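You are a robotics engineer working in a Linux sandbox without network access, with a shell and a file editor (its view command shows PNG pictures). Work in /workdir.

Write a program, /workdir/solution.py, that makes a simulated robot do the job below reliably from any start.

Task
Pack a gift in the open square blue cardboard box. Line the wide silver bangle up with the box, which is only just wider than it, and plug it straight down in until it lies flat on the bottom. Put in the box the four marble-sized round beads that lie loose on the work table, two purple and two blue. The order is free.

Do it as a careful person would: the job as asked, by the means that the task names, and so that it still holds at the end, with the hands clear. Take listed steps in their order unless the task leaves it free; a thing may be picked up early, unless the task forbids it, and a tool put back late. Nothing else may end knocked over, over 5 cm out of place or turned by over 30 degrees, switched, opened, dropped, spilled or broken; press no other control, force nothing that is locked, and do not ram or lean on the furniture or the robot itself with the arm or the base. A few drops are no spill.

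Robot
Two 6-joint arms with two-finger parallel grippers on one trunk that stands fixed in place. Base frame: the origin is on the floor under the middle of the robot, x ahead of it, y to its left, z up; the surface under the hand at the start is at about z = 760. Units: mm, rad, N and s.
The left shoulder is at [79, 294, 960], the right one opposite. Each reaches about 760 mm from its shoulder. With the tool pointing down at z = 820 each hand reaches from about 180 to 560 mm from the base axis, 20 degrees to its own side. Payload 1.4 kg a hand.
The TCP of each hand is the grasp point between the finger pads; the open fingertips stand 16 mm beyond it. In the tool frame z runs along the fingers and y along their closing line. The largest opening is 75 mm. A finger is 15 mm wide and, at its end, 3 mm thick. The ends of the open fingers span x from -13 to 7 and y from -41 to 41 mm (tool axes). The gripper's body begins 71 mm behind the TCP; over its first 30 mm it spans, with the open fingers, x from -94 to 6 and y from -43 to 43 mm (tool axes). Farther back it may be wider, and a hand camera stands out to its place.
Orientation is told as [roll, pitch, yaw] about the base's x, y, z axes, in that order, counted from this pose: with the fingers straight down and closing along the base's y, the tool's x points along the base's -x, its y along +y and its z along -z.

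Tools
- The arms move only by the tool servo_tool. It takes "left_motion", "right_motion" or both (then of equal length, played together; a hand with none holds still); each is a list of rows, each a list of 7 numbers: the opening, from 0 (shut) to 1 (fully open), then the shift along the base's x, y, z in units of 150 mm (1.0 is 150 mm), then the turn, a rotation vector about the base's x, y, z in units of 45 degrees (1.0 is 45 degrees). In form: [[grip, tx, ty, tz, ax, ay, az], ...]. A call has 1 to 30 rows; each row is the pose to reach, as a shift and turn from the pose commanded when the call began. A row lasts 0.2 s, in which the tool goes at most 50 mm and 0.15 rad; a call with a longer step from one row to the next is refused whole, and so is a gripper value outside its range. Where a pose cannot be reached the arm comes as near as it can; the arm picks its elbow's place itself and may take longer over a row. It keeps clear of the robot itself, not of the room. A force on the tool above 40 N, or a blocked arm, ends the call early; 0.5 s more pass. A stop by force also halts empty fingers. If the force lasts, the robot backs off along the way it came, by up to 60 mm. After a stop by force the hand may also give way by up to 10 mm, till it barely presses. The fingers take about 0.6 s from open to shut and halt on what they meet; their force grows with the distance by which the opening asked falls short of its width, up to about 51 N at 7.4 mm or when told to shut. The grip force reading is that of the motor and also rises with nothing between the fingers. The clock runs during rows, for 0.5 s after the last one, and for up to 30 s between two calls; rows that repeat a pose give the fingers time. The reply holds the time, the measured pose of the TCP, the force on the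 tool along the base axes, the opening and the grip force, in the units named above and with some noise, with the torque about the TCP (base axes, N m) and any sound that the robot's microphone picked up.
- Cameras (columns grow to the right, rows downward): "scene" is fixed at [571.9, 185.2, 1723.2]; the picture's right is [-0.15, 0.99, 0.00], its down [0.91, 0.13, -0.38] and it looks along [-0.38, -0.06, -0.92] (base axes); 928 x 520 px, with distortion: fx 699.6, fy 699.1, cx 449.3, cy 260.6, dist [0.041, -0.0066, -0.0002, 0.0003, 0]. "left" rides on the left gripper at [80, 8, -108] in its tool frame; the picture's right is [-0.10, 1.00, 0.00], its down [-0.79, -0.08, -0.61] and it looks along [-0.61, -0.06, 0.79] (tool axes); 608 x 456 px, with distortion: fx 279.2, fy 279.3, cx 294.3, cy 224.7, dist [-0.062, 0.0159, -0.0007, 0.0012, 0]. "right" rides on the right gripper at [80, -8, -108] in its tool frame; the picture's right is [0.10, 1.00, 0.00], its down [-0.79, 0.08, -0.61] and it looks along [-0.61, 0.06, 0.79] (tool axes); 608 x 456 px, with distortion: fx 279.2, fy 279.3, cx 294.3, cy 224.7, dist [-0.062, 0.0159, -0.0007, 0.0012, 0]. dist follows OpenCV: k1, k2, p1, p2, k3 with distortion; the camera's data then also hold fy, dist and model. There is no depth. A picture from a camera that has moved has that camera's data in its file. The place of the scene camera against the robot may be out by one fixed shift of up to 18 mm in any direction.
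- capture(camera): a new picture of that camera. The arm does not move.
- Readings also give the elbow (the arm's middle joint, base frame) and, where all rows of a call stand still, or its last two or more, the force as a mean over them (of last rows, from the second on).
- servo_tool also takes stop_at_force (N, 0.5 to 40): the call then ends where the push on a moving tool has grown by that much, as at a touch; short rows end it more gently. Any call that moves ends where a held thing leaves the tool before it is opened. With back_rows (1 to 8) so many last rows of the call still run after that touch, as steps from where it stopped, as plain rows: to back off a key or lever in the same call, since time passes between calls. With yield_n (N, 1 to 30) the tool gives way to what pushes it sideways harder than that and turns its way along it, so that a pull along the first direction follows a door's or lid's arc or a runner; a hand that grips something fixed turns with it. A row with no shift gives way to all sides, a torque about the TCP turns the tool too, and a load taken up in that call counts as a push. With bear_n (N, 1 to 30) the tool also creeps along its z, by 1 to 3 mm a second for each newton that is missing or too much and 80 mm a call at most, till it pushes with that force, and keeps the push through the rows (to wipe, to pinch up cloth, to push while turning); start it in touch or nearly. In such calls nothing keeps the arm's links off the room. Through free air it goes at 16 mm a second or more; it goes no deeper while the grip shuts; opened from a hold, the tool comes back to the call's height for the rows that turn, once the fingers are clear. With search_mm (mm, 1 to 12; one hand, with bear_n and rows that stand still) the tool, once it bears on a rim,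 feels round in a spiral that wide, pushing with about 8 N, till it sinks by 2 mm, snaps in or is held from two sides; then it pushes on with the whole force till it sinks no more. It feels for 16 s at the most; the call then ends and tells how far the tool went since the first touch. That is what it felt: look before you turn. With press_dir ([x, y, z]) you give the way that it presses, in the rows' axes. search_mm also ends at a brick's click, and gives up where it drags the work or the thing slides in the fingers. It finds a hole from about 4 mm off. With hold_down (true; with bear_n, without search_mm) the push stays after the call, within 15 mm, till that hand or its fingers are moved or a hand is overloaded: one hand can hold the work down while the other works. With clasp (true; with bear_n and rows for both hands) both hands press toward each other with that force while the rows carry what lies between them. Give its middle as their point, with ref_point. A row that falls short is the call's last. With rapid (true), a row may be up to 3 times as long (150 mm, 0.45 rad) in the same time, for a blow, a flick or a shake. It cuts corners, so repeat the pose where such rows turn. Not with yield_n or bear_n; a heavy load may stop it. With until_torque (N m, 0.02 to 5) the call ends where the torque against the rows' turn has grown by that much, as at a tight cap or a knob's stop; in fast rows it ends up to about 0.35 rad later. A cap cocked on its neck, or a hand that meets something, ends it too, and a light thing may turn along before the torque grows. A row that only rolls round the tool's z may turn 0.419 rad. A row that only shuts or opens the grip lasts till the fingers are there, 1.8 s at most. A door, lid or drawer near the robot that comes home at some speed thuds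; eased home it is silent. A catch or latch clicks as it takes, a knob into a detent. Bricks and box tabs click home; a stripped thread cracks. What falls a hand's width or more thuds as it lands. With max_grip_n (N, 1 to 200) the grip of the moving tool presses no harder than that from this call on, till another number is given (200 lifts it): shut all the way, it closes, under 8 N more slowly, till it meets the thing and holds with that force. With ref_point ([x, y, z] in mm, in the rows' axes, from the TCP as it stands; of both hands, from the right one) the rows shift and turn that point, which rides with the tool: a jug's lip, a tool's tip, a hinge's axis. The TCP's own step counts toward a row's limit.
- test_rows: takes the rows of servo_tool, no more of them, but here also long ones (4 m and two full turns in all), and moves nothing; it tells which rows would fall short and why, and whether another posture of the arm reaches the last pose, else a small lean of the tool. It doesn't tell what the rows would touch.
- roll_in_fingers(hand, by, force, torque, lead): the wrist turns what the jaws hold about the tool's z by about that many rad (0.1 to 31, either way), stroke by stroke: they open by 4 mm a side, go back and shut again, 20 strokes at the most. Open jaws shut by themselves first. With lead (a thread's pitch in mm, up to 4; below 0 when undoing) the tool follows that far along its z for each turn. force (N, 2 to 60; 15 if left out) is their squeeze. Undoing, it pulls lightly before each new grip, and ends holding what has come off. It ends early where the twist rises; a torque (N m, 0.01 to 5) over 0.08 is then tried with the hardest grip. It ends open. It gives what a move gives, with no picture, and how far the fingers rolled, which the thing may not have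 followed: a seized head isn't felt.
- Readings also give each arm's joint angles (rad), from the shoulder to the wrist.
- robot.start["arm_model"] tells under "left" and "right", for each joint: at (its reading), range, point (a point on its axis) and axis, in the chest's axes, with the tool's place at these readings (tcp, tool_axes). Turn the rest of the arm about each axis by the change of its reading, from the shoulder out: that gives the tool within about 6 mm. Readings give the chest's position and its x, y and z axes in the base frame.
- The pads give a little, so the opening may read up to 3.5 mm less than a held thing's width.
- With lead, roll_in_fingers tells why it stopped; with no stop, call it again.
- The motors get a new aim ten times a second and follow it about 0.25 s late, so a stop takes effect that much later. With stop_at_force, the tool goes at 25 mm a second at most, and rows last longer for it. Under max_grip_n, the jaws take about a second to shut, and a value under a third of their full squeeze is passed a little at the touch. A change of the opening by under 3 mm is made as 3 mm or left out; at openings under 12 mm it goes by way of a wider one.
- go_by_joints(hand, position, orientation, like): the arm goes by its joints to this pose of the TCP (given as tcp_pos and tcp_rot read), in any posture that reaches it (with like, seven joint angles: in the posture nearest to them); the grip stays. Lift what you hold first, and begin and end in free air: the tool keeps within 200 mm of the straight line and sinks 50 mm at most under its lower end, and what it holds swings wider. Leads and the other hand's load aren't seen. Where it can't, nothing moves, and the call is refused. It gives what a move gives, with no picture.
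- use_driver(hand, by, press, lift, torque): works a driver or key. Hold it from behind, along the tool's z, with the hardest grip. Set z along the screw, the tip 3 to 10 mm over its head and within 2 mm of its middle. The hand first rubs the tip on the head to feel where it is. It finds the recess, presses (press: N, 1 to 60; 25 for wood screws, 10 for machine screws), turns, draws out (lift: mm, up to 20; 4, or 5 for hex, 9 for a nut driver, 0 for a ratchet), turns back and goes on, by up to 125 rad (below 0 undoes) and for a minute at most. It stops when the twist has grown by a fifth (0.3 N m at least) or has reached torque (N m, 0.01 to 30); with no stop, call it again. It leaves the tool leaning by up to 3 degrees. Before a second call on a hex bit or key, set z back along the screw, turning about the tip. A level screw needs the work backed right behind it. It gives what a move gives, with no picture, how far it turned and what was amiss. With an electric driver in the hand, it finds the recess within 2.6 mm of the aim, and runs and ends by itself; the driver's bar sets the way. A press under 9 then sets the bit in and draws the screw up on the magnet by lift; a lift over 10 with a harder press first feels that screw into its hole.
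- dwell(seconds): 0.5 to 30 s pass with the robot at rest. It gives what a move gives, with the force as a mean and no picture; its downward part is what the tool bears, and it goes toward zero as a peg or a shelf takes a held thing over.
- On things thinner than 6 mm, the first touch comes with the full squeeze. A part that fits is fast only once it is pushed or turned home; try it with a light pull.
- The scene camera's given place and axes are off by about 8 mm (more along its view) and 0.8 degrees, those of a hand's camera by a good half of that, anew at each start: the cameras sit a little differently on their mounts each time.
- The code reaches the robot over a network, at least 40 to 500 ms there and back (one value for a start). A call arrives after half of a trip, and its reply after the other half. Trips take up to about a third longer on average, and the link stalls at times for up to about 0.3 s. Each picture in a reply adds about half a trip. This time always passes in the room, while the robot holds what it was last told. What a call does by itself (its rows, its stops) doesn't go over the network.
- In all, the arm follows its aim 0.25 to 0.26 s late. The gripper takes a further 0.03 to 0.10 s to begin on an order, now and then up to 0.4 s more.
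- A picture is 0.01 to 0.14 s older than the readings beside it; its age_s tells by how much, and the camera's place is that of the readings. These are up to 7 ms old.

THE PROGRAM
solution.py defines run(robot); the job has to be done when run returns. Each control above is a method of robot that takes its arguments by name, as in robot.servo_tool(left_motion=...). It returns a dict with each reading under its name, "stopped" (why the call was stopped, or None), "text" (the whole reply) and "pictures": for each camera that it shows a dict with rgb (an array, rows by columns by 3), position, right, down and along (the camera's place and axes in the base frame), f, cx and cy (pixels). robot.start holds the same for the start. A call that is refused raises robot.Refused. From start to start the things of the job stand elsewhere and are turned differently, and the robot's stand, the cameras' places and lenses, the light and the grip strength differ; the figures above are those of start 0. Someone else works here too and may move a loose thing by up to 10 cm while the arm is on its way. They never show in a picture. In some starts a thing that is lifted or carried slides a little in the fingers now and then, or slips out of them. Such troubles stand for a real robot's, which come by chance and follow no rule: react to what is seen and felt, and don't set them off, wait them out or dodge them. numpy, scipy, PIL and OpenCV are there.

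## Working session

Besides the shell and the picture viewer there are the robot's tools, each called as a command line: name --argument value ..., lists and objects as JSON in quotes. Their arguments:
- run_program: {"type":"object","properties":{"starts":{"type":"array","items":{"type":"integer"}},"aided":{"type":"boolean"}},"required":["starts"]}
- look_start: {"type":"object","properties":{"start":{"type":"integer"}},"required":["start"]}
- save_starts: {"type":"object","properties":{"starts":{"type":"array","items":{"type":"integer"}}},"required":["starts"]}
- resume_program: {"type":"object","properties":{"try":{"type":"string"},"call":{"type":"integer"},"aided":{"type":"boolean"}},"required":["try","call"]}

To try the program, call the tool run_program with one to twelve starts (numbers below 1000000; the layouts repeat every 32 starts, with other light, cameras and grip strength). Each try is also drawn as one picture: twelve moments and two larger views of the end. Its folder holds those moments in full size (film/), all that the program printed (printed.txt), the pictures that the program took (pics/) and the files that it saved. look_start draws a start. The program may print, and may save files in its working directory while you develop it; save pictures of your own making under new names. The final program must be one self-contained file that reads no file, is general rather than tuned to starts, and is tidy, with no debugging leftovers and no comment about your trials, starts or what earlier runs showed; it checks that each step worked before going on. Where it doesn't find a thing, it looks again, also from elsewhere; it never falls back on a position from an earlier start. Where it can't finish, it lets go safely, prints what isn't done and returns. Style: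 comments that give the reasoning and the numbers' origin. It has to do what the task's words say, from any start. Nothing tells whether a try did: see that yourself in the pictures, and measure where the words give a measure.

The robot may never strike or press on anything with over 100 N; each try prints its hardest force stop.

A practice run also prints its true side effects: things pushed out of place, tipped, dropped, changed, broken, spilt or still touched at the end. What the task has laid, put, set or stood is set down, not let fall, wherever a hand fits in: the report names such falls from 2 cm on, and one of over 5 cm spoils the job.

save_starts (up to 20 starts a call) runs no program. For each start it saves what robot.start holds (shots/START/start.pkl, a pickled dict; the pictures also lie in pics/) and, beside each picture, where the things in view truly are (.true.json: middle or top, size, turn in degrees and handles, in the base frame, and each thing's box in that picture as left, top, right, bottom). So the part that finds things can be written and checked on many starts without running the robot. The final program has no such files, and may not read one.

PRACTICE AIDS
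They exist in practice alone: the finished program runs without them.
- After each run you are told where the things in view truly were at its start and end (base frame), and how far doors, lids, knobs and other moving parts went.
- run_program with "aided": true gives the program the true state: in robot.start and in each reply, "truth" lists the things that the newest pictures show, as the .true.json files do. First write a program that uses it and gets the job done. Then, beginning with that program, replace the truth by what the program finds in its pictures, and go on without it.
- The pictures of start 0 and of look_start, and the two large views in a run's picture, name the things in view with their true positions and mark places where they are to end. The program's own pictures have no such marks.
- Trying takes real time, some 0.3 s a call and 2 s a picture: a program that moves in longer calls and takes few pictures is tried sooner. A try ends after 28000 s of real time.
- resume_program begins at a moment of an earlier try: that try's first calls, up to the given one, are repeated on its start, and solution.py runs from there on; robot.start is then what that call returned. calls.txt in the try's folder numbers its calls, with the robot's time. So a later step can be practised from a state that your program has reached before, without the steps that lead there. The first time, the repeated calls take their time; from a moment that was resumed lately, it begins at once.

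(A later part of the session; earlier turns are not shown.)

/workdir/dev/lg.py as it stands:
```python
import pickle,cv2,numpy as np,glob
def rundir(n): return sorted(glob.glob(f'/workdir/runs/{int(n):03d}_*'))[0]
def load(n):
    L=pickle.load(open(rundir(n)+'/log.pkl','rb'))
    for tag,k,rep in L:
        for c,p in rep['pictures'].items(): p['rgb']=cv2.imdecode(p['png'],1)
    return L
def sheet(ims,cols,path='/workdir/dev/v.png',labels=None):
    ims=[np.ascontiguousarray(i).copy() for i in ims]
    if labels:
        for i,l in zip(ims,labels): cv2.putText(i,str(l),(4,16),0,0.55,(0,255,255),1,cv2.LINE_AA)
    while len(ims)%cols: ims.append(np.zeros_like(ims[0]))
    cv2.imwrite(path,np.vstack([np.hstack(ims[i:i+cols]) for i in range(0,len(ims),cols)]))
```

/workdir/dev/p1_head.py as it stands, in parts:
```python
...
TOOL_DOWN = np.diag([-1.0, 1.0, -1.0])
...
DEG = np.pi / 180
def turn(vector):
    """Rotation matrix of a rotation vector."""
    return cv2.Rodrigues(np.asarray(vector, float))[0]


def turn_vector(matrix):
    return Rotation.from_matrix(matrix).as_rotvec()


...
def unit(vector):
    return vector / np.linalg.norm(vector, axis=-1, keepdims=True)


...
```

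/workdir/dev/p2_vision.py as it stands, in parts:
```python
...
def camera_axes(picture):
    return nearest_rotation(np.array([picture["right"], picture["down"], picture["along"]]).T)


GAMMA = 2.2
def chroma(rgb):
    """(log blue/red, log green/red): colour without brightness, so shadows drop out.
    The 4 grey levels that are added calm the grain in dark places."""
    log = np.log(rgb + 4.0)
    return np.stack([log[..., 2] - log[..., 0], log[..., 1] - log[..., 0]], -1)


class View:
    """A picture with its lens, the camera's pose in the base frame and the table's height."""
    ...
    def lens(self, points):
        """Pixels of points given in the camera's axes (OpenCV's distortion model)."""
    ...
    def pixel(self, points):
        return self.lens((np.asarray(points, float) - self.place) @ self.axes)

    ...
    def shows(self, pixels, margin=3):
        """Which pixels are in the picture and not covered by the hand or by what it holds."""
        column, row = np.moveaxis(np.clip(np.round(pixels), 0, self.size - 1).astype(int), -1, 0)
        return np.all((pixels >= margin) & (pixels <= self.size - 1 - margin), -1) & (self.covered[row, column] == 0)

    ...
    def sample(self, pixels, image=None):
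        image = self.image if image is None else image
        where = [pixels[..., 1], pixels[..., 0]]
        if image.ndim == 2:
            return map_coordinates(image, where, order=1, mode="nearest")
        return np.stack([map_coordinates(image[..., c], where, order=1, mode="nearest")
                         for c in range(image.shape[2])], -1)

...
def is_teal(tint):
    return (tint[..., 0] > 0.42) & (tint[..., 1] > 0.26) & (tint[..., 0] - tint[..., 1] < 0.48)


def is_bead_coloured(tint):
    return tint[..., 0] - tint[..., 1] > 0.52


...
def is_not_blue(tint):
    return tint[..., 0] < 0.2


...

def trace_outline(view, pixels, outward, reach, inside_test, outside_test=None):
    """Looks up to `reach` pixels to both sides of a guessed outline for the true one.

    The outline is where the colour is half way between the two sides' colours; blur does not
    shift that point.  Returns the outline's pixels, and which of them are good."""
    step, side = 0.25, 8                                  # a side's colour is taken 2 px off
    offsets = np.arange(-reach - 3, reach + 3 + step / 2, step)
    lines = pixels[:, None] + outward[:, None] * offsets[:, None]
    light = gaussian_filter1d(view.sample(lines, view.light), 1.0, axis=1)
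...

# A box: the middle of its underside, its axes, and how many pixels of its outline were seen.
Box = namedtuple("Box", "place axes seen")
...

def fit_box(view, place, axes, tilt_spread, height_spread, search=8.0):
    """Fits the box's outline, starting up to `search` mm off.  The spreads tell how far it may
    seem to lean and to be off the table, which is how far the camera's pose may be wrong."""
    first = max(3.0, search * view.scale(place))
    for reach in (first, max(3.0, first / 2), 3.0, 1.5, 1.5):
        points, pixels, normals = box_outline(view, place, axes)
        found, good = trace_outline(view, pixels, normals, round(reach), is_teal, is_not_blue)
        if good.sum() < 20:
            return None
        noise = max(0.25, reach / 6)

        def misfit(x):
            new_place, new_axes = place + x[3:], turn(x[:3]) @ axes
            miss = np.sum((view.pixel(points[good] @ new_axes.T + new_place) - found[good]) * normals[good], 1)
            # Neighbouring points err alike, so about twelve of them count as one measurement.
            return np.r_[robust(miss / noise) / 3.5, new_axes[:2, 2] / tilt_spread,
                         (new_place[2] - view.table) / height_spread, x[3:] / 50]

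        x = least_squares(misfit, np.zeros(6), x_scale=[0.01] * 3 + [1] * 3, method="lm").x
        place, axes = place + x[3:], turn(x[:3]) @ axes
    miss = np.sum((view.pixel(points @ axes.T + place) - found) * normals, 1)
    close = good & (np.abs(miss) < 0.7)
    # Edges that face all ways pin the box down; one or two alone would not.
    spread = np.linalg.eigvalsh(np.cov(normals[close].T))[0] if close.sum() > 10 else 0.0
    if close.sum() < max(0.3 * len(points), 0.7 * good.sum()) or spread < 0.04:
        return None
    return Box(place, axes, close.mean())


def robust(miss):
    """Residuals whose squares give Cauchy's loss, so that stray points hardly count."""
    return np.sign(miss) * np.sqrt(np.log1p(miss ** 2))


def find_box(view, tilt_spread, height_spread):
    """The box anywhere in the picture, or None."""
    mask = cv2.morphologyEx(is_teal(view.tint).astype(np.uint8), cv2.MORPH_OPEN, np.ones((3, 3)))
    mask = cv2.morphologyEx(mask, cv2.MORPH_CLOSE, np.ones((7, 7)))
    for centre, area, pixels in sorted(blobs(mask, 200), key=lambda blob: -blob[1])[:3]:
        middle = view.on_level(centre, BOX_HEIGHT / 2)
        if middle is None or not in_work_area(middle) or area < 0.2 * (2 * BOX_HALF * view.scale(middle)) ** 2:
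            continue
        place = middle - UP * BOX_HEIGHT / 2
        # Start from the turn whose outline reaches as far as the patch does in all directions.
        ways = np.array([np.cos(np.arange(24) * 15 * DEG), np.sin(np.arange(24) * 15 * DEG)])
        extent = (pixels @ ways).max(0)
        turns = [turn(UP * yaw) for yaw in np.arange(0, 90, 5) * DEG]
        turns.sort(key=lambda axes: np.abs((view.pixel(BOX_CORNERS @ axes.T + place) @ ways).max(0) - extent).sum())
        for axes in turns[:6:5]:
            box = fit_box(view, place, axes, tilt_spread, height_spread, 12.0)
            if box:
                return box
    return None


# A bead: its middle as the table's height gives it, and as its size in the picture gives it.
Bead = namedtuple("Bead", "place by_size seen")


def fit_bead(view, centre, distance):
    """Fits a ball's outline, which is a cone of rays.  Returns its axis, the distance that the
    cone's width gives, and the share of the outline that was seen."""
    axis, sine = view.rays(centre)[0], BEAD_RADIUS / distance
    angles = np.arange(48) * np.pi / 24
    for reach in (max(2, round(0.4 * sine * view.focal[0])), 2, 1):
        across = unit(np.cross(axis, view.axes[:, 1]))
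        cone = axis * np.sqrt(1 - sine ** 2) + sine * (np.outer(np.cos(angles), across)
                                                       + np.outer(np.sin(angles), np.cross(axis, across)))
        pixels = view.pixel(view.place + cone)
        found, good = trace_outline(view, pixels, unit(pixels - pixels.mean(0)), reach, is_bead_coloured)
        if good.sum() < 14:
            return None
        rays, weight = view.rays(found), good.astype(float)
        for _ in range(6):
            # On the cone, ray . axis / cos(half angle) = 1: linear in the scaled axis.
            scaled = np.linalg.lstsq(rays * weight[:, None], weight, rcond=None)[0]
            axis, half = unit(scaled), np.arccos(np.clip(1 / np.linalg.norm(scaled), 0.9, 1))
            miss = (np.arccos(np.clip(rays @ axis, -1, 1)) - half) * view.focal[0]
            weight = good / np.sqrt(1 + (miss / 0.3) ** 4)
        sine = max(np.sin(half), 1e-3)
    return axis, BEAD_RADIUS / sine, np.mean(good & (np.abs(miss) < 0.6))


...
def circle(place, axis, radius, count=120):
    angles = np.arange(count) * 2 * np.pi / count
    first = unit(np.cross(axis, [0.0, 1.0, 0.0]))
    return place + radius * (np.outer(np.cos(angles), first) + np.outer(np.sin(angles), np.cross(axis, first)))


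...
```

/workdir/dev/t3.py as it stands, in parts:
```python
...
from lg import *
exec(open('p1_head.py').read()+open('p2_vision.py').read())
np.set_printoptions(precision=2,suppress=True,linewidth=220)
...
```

```bash
cd /workdir/dev; python3 - <<'E'
s=open('p2_vision.py').read()
a=s.index('def trace_outline'); b=s.index('# A box: the middle')
new='''def robust(miss):
    """Residuals whose squares give Cauchy's loss, so that stray points hardly count."""
    return np.sign(miss) * np.sqrt(np.log1p(miss ** 2))


def box_edge(view, inside, outside):
    return is_teal(chroma(inside) - view.table_tint) & is_not_blue(chroma(outside) - view.table_tint)


def bead_edge(view, inside, outside):
    return is_bead_coloured(chroma(inside) - view.table_tint) & ~is_bead_coloured(chroma(outside) - view.table_tint)


def finger_edge(view, inside, outside):
    return outside.mean(-1) > 1.3 * inside.mean(-1) + 5


def trace_outline(view, pixels, outward, reach, is_edge):
    """Looks up to `reach` pixels to both sides of a guessed outline for the true one.

    The outline is where the light is half way between that of its two sides; blur does not
    shift that point.  Returns the outline's pixels, and which of them are good."""
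    step, side = 0.25, 8                                  # the sides are judged 2 px off
    offsets = np.arange(-reach - 3, reach + 3 + step / 2, step)
    light = gaussian_filter1d(view.sample(pixels[:, None] + outward[:, None] * offsets[:, None], view.light), 1, axis=1)
    colours = 255 * light ** (1 / GAMMA)
    fits = is_edge(view, colours[:, 4:-4 - 2 * side], colours[:, 4 + 2 * side:-4])
    jump = np.linalg.norm(colours[:, 8 + side:-side] - colours[:, side:-8 - side], axis=2) * fits
    found, good = pixels.copy(), np.zeros(len(pixels), bool)
    for i in np.nonzero(jump.max(1) > 0)[0]:
        j = int(np.argmax(jump[i])) + 4 + side
        inner = light[i, j - side - 2:j - side + 1].mean(0)
        outer = light[i, j + side + 2:j + side + 5].mean(0)
        share = (light[i, j - side:j + side + 1] - outer) @ (inner - outer) / np.sum((inner - outer) ** 2)
        crossings = np.nonzero((share[:-1] >= 0.5) & (share[1:] < 0.5))[0]
        if len(crossings) == 1:
            k = crossings[0]
            found[i] += outward[i] * (offsets[j - side + k] + step * (share[k] - 0.5) / (share[k] - share[k + 1]))
            good[i] = True
    return found, good & view.shows(found)


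# A finger's outline as its hand's camera sees it: down the outer edge, across the end, and up
# the far edge of the gripping face.  Tool axes; y counts from the gripping face outward.
FINGER_OUTLINE = np.array([[7, 18.5, -38], [7, 12.0, -24], [7, 7.0, -10], [7, 5.0, 3], [7, 3.0, 16],
                           [7, 0, 16], [-6, 0, 16], [-20, 0, -4], [-34, 0, -22]], float)


def finger_outline(width):
    """Points about 2 mm apart along both fingers' outlines, the way that the outline runs at
    each, and the side (+1 or -1) of the finger."""
    points, ways, sides = [], [], []
    for side in (-1, 1):
        corners = (FINGER_OUTLINE + [0, width / 2, 0]) * [1, side, 1]
        for a, b in zip(corners, corners[1:]):
            count = max(2, int(np.linalg.norm(b - a) / 2))
            points.append(a + np.outer((np.arange(count) + 1) / (count + 1), b - a))
            ways.append(np.tile(unit(b - a), (count, 1)))
            sides += [side] * count
    return np.vstack(points), np.vstack(ways), np.array(sides)


def fit_mount(picture, width, place, axes):
    """Where a hand's camera really sits in its tool frame, from the outline of the fingers.
    `place` and `axes` are its nominal mount.  Returns the mount and the share of the outline
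    that was seen."""
    view = View(picture)
    view.place, view.axes = place, axes
    points, ways, sides = finger_outline(width)
    pixels = view.pixel(points)
    along = unit(view.pixel(points + ways) - pixels)
    normals = along[:, ::-1] * [1, -1] * -sides[:, None]
    # First the shift, within 12 mm, that best lays the outline on dark-to-light edges.
    shifts = np.mgrid[-12:12.1:1, -12:12.1:1, -12:12.1:3].reshape(3, -1).T @ axes.T
    trial = view.pixel(points[::2] - shifts[:, None])
    grey = cv2.GaussianBlur(np.log(view.image.mean(2) + 8), (0, 0), 1.2)
    rise = view.sample(trial + 2 * normals[::2], grey) - view.sample(trial - 2 * normals[::2], grey)
    x = np.r_[shifts[np.argmax(np.tanh(rise / 0.4).sum(1))], 0, 0, 0]

    def outline(x):
        return view.lens((points - place - x[:3]) @ turn(x[3:]) @ axes)

    for reach in (4, 2, 1):
        found, good = trace_outline(view, outline(x), normals, reach, finger_edge)

        def misfit(x):
            miss = np.sum((outline(x) - found) * normals, 1)[good]
            return np.r_[robust(miss / (0.25 * reach)) / 3, x[:3] / 4, x[3:] / (0.3 * DEG)]

        x = least_squares(misfit, x, x_scale=[1] * 3 + [0.005] * 3, method="lm").x
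    close = good & (np.abs(np.sum((outline(x) - found) * normals, 1)) < 0.6)
    return place + x[:3], turn(x[3:]) @ axes, min(close[sides > 0].mean(), close[sides < 0].mean())


'''
s=s[:a]+new+s[b:]
a=s.index('def robust',s.index('def fit_box')); b=s.index('def find_box')
s=s[:a]+s[b:]
s=s.replace("round(reach), is_teal, is_not_blue)","round(reach), box_edge)").replace("reach, is_bead_coloured)","reach, bead_edge)")
open('p2_vision.py','w').write(s)
E
cat > t4.py <<'E'
import pickle,json
from lg import *
exec(open('p1_head.py').read()+open('p2_vision.py').read())
np.set_printoptions(precision=2,suppress=True,linewidth=220)
def nominal(st,h):
    R=Rotation.from_euler('xyz',st[h+'_tcp_rot']).as_matrix()@TOOL_DOWN; p=st['pictures'][h]
    return R.T@(np.array(p['position'])-st[h+'_tcp_pos']), R.T@camera_axes(p)
def draw(pic,w,p,A):
    v=View(pic); v.place,v.axes=p,A; P,_,_=finger_outline(w); uv=v.pixel(P)
    im=cv2.resize(np.clip((v.image[160:330,120:480,::-1]/255)**.6*255,0,255).astype(np.uint8),None,fx=2.5,fy=2.5,interpolation=cv2.INTER_CUBIC)
    for q in ((uv-[120,160]+.5)*2.5-.5): cv2.circle(im,tuple(np.round(q*16).astype(int)),16,(0,0,255),-1,cv2.LINE_AA,4)
    return im
if __name__=='__main__':
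    L=load(3); ims=[]
    for i in (3,41):
        r=L[i][2]; p,A=nominal(L[0][2],'left'); q,B,s=fit_mount(r['pictures']['left'],r['left_width'],p,A); print(q-p,turn_vector(B@A.T)/DEG,s)
        ims.append(draw(r['pictures']['left'],r['left_width'],q,B))
    sheet(ims,2)
E
python3 t4.py
```

```text
[-1.45  2.47  4.49] [ 0.22  0.27 -0.2 ] 0.8596491228070176
[-1.46  2.24  4.57] [ 0.1   0.24 -0.17] 0.5789473684210527
```

View /workdir/dev/v.png

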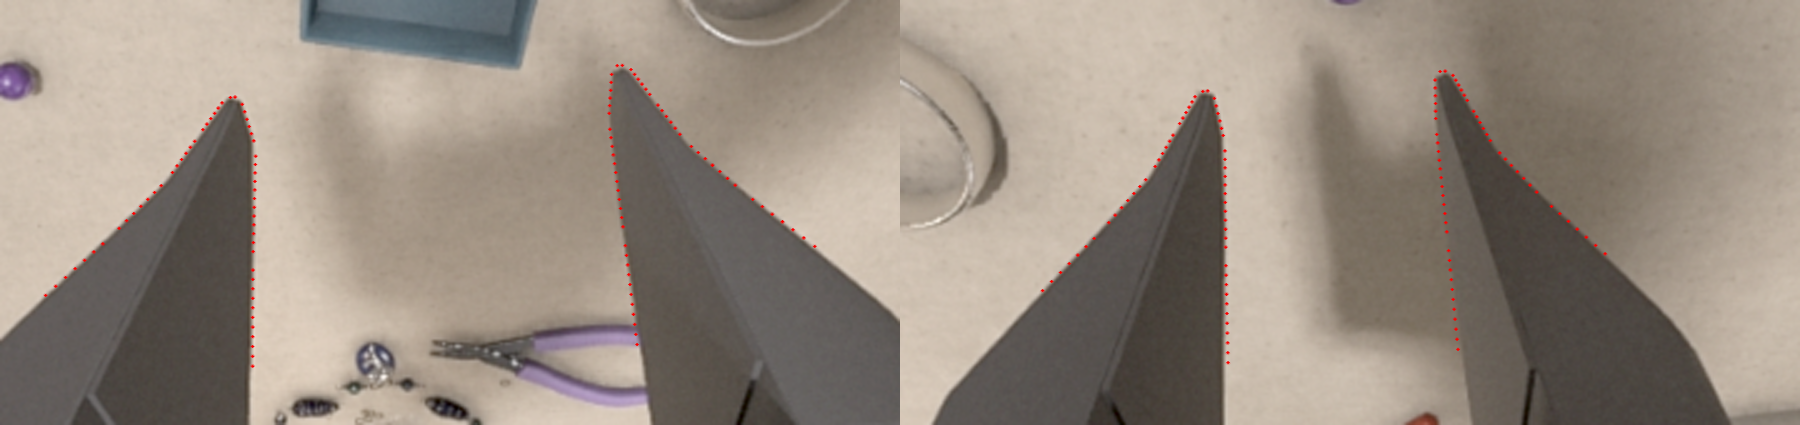

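```bash
cd /workdir/dev; cat > t5.py <<'E'
from t4 import *
import t4, scipy.sparse as sp
groups=[]
for i in range(16):
    s=pickle.load(open(f'../shots/{i}/start.pkl','rb'))
    for h in('left','right'): groups.append((nominal(s,h),[(s['pictures'][h],s[h+'_width'])]))
L=load(3); groups.append((nominal(L[0][2],'left'),[(L[i][2]['pictures']['left'],L[i][2]['left_width']) for i in (3,5,9,11,13,31,33,39,41,43)]))
def model(m):
    kz=m[0]
    return np.array([[7+m[9],m[1],-38],[7+m[9]*.74,m[2],-24],[7+m[9]*.48,m[3],kz],[7+m[9]*.24,m[4],3],[7,m[5],16],[7,0,16],[m[6],0,16],[m[7],m[10],-4],[m[8],m[11],-22]])
m=np.array([-10,18.5,12,7,5,3,-6,-20,-34,0,0,0.]); m0=m.copy()
F0=t4.FINGER_OUTLINE.copy()
cnt=[max(2,int(np.linalg.norm(b-a)/2)) for a,b in zip(F0,F0[1:])]
def pts(m,w):
    P=[];W=[];S=[]
    for side in(-1,1):
        C=(model(m)+[0,w/2,0])*[1,side,1]
        for a,b,c in zip(C,C[1:],cnt):
            P.append(a+np.outer((np.arange(c)+1)/(c+1),b-a));W.append(np.tile(unit(b-a),(c,1)));S+=[side]*c
    return np.vstack(P),np.vstack(W),np.array(S)
X=[];V=[]
for (p,A),fr in groups:
    q,B,s=fit_mount(*fr[0],p,A); X.append(np.r_[q-p,turn_vector(B@A.T)]); V.append([View(f[0]) for f in fr])
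X=np.array(X)
for it in range(3):
    obs=[]
    for g,((p,A),fr) in enumerate(groups):
        for v,(pic,w) in zip(V[g],fr):
            v.place,v.axes=p+X[g,:3],turn(X[g,3:])@A
            P,W,S=pts(m,w); uv=v.pixel(P); al=unit(v.pixel(P+W)-uv); N=al[:,::-1]*[1,-1]*-S[:,None]
            f,good=trace_outline(v,uv,N,2,finger_edge); obs.append((g,v,w,f,N,good))
    def res(z,raw=False):
        mm=z[:12]; XX=z[12:].reshape(-1,6); out=[]; cache={}
        for g,v,w,f,N,good in obs:
            p,A=groups[g][0]
            if w not in cache: cache[w]=pts(mm,w)[0]
            e=((v.lens((cache[w]-p-XX[g,:3])@turn(XX[g,3:])@A)-f)*N).sum(1)
            out.append(np.where(good,e,np.nan) if raw else robust(e[good]/.25)/3)
        if raw: return np.array(out)
        return np.r_[np.concatenate(out),(XX/np.r_[[3]*3,[.3*DEG]*3]).ravel(),(mm-m0)/3]
    r=least_squares(res,np.r_[m,X.ravel()],x_scale=np.r_[[1]*12,np.tile([1,1,1,.005,.005,.005],len(X))],max_nfev=8)
    m=r.x[:12]; X=r.x[12:].reshape(-1,6); E=res(r.x,True)
    print(m,'mad',np.nanmedian(np.abs(E)),'mean',X.mean(0)[:3],X.mean(0)[3:]/DEG,'sd',X.std(0)[:3],X.std(0)[3:]/DEG)
print(np.round(model(m),2).tolist()); print(np.nanmedian(E,0)); print(X[-1])
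E
python3 t5.py 2>&1 | grep -v Warn
```

```text
[-11.46  18.22  12.51   7.44   5.04   2.86  -4.59 -22.2  -37.75   0.54   0.27   1.31] mad 0.09218289988036746 mean [0.48 1.15 1.87] [-0.05  0.04 -0.02] sd [3.19 2.33 4.24] [0.17 0.16 0.16]
[-11.44  18.21  12.53   7.48   5.05   2.88  -4.58 -21.83 -38.03   0.55   0.23   1.46] mad 0.09287442366097234 mean [0.52 1.15 1.83] [-0.05  0.03 -0.02] sd [3.19 2.34 4.24] [0.17 0.16 0.16]
[-11.45  18.2   12.53   7.48   5.05   2.88  -4.56 -21.79 -38.05   0.56   0.21   1.47] mad 0.09423437511492469 mean [0.51 1.15 1.83] [-0.05  0.03 -0.02] sd [3.19 2.34 4.24] [0.17 0.16 0.16]
[[7.56, 18.2, -38.0], [7.41, 12.53, -24.0], [7.27, 7.48, -11.45], [7.13, 5.05, 3.0], [7.0, 2.88, 16.0], [7.0, 0.0, 16.0], [-4.56, 0.0, 16.0], [-21.79, 0.21, -4.0], [-38.05, 1.47, -22.0]]
[ 0.02  0.01 -0.    0.    0.06  0.01 -0.01 -0.01  0.03 -0.02  0.04 -0.04  0.   -0.02 -0.01  0.01 -0.01  0.01  0.   -0.    0.   -0.03  0.02 -0.   -0.03 -0.01 -0.17  0.4   0.05 -0.01 -0.02 -0.03  0.    0.08  0.17  0.18
  0.05  0.01 -0.06 -0.04 -0.13 -0.21 -0.25 -0.16 -0.06  0.07  0.13  0.16  0.1   0.1   0.07  0.03  0.04 -0.    0.   -0.07 -0.07 -0.   -0.01 -0.04 -0.01  0.   -0.   -0.02 -0.01 -0.01  0.01  0.01 -0.01 -0.   -0.01 -0.01
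  0.04 -0.01  0.    0.01  0.02  0.01 -0.04  0.04 -0.01  0.01 -0.   -0.19  0.4   0.07  0.1   0.06 -0.01  0.    0.04  0.13  0.08  0.08 -0.01 -0.06 -0.07 -0.13 -0.19 -0.23 -0.16 -0.06  0.06  0.15  0.16  0.09  0.11  0.01
  0.06  0.   -0.05 -0.05 -0.02 -0.12]
[-0.7   1.39  4.63  0.    0.   -0.01]
```

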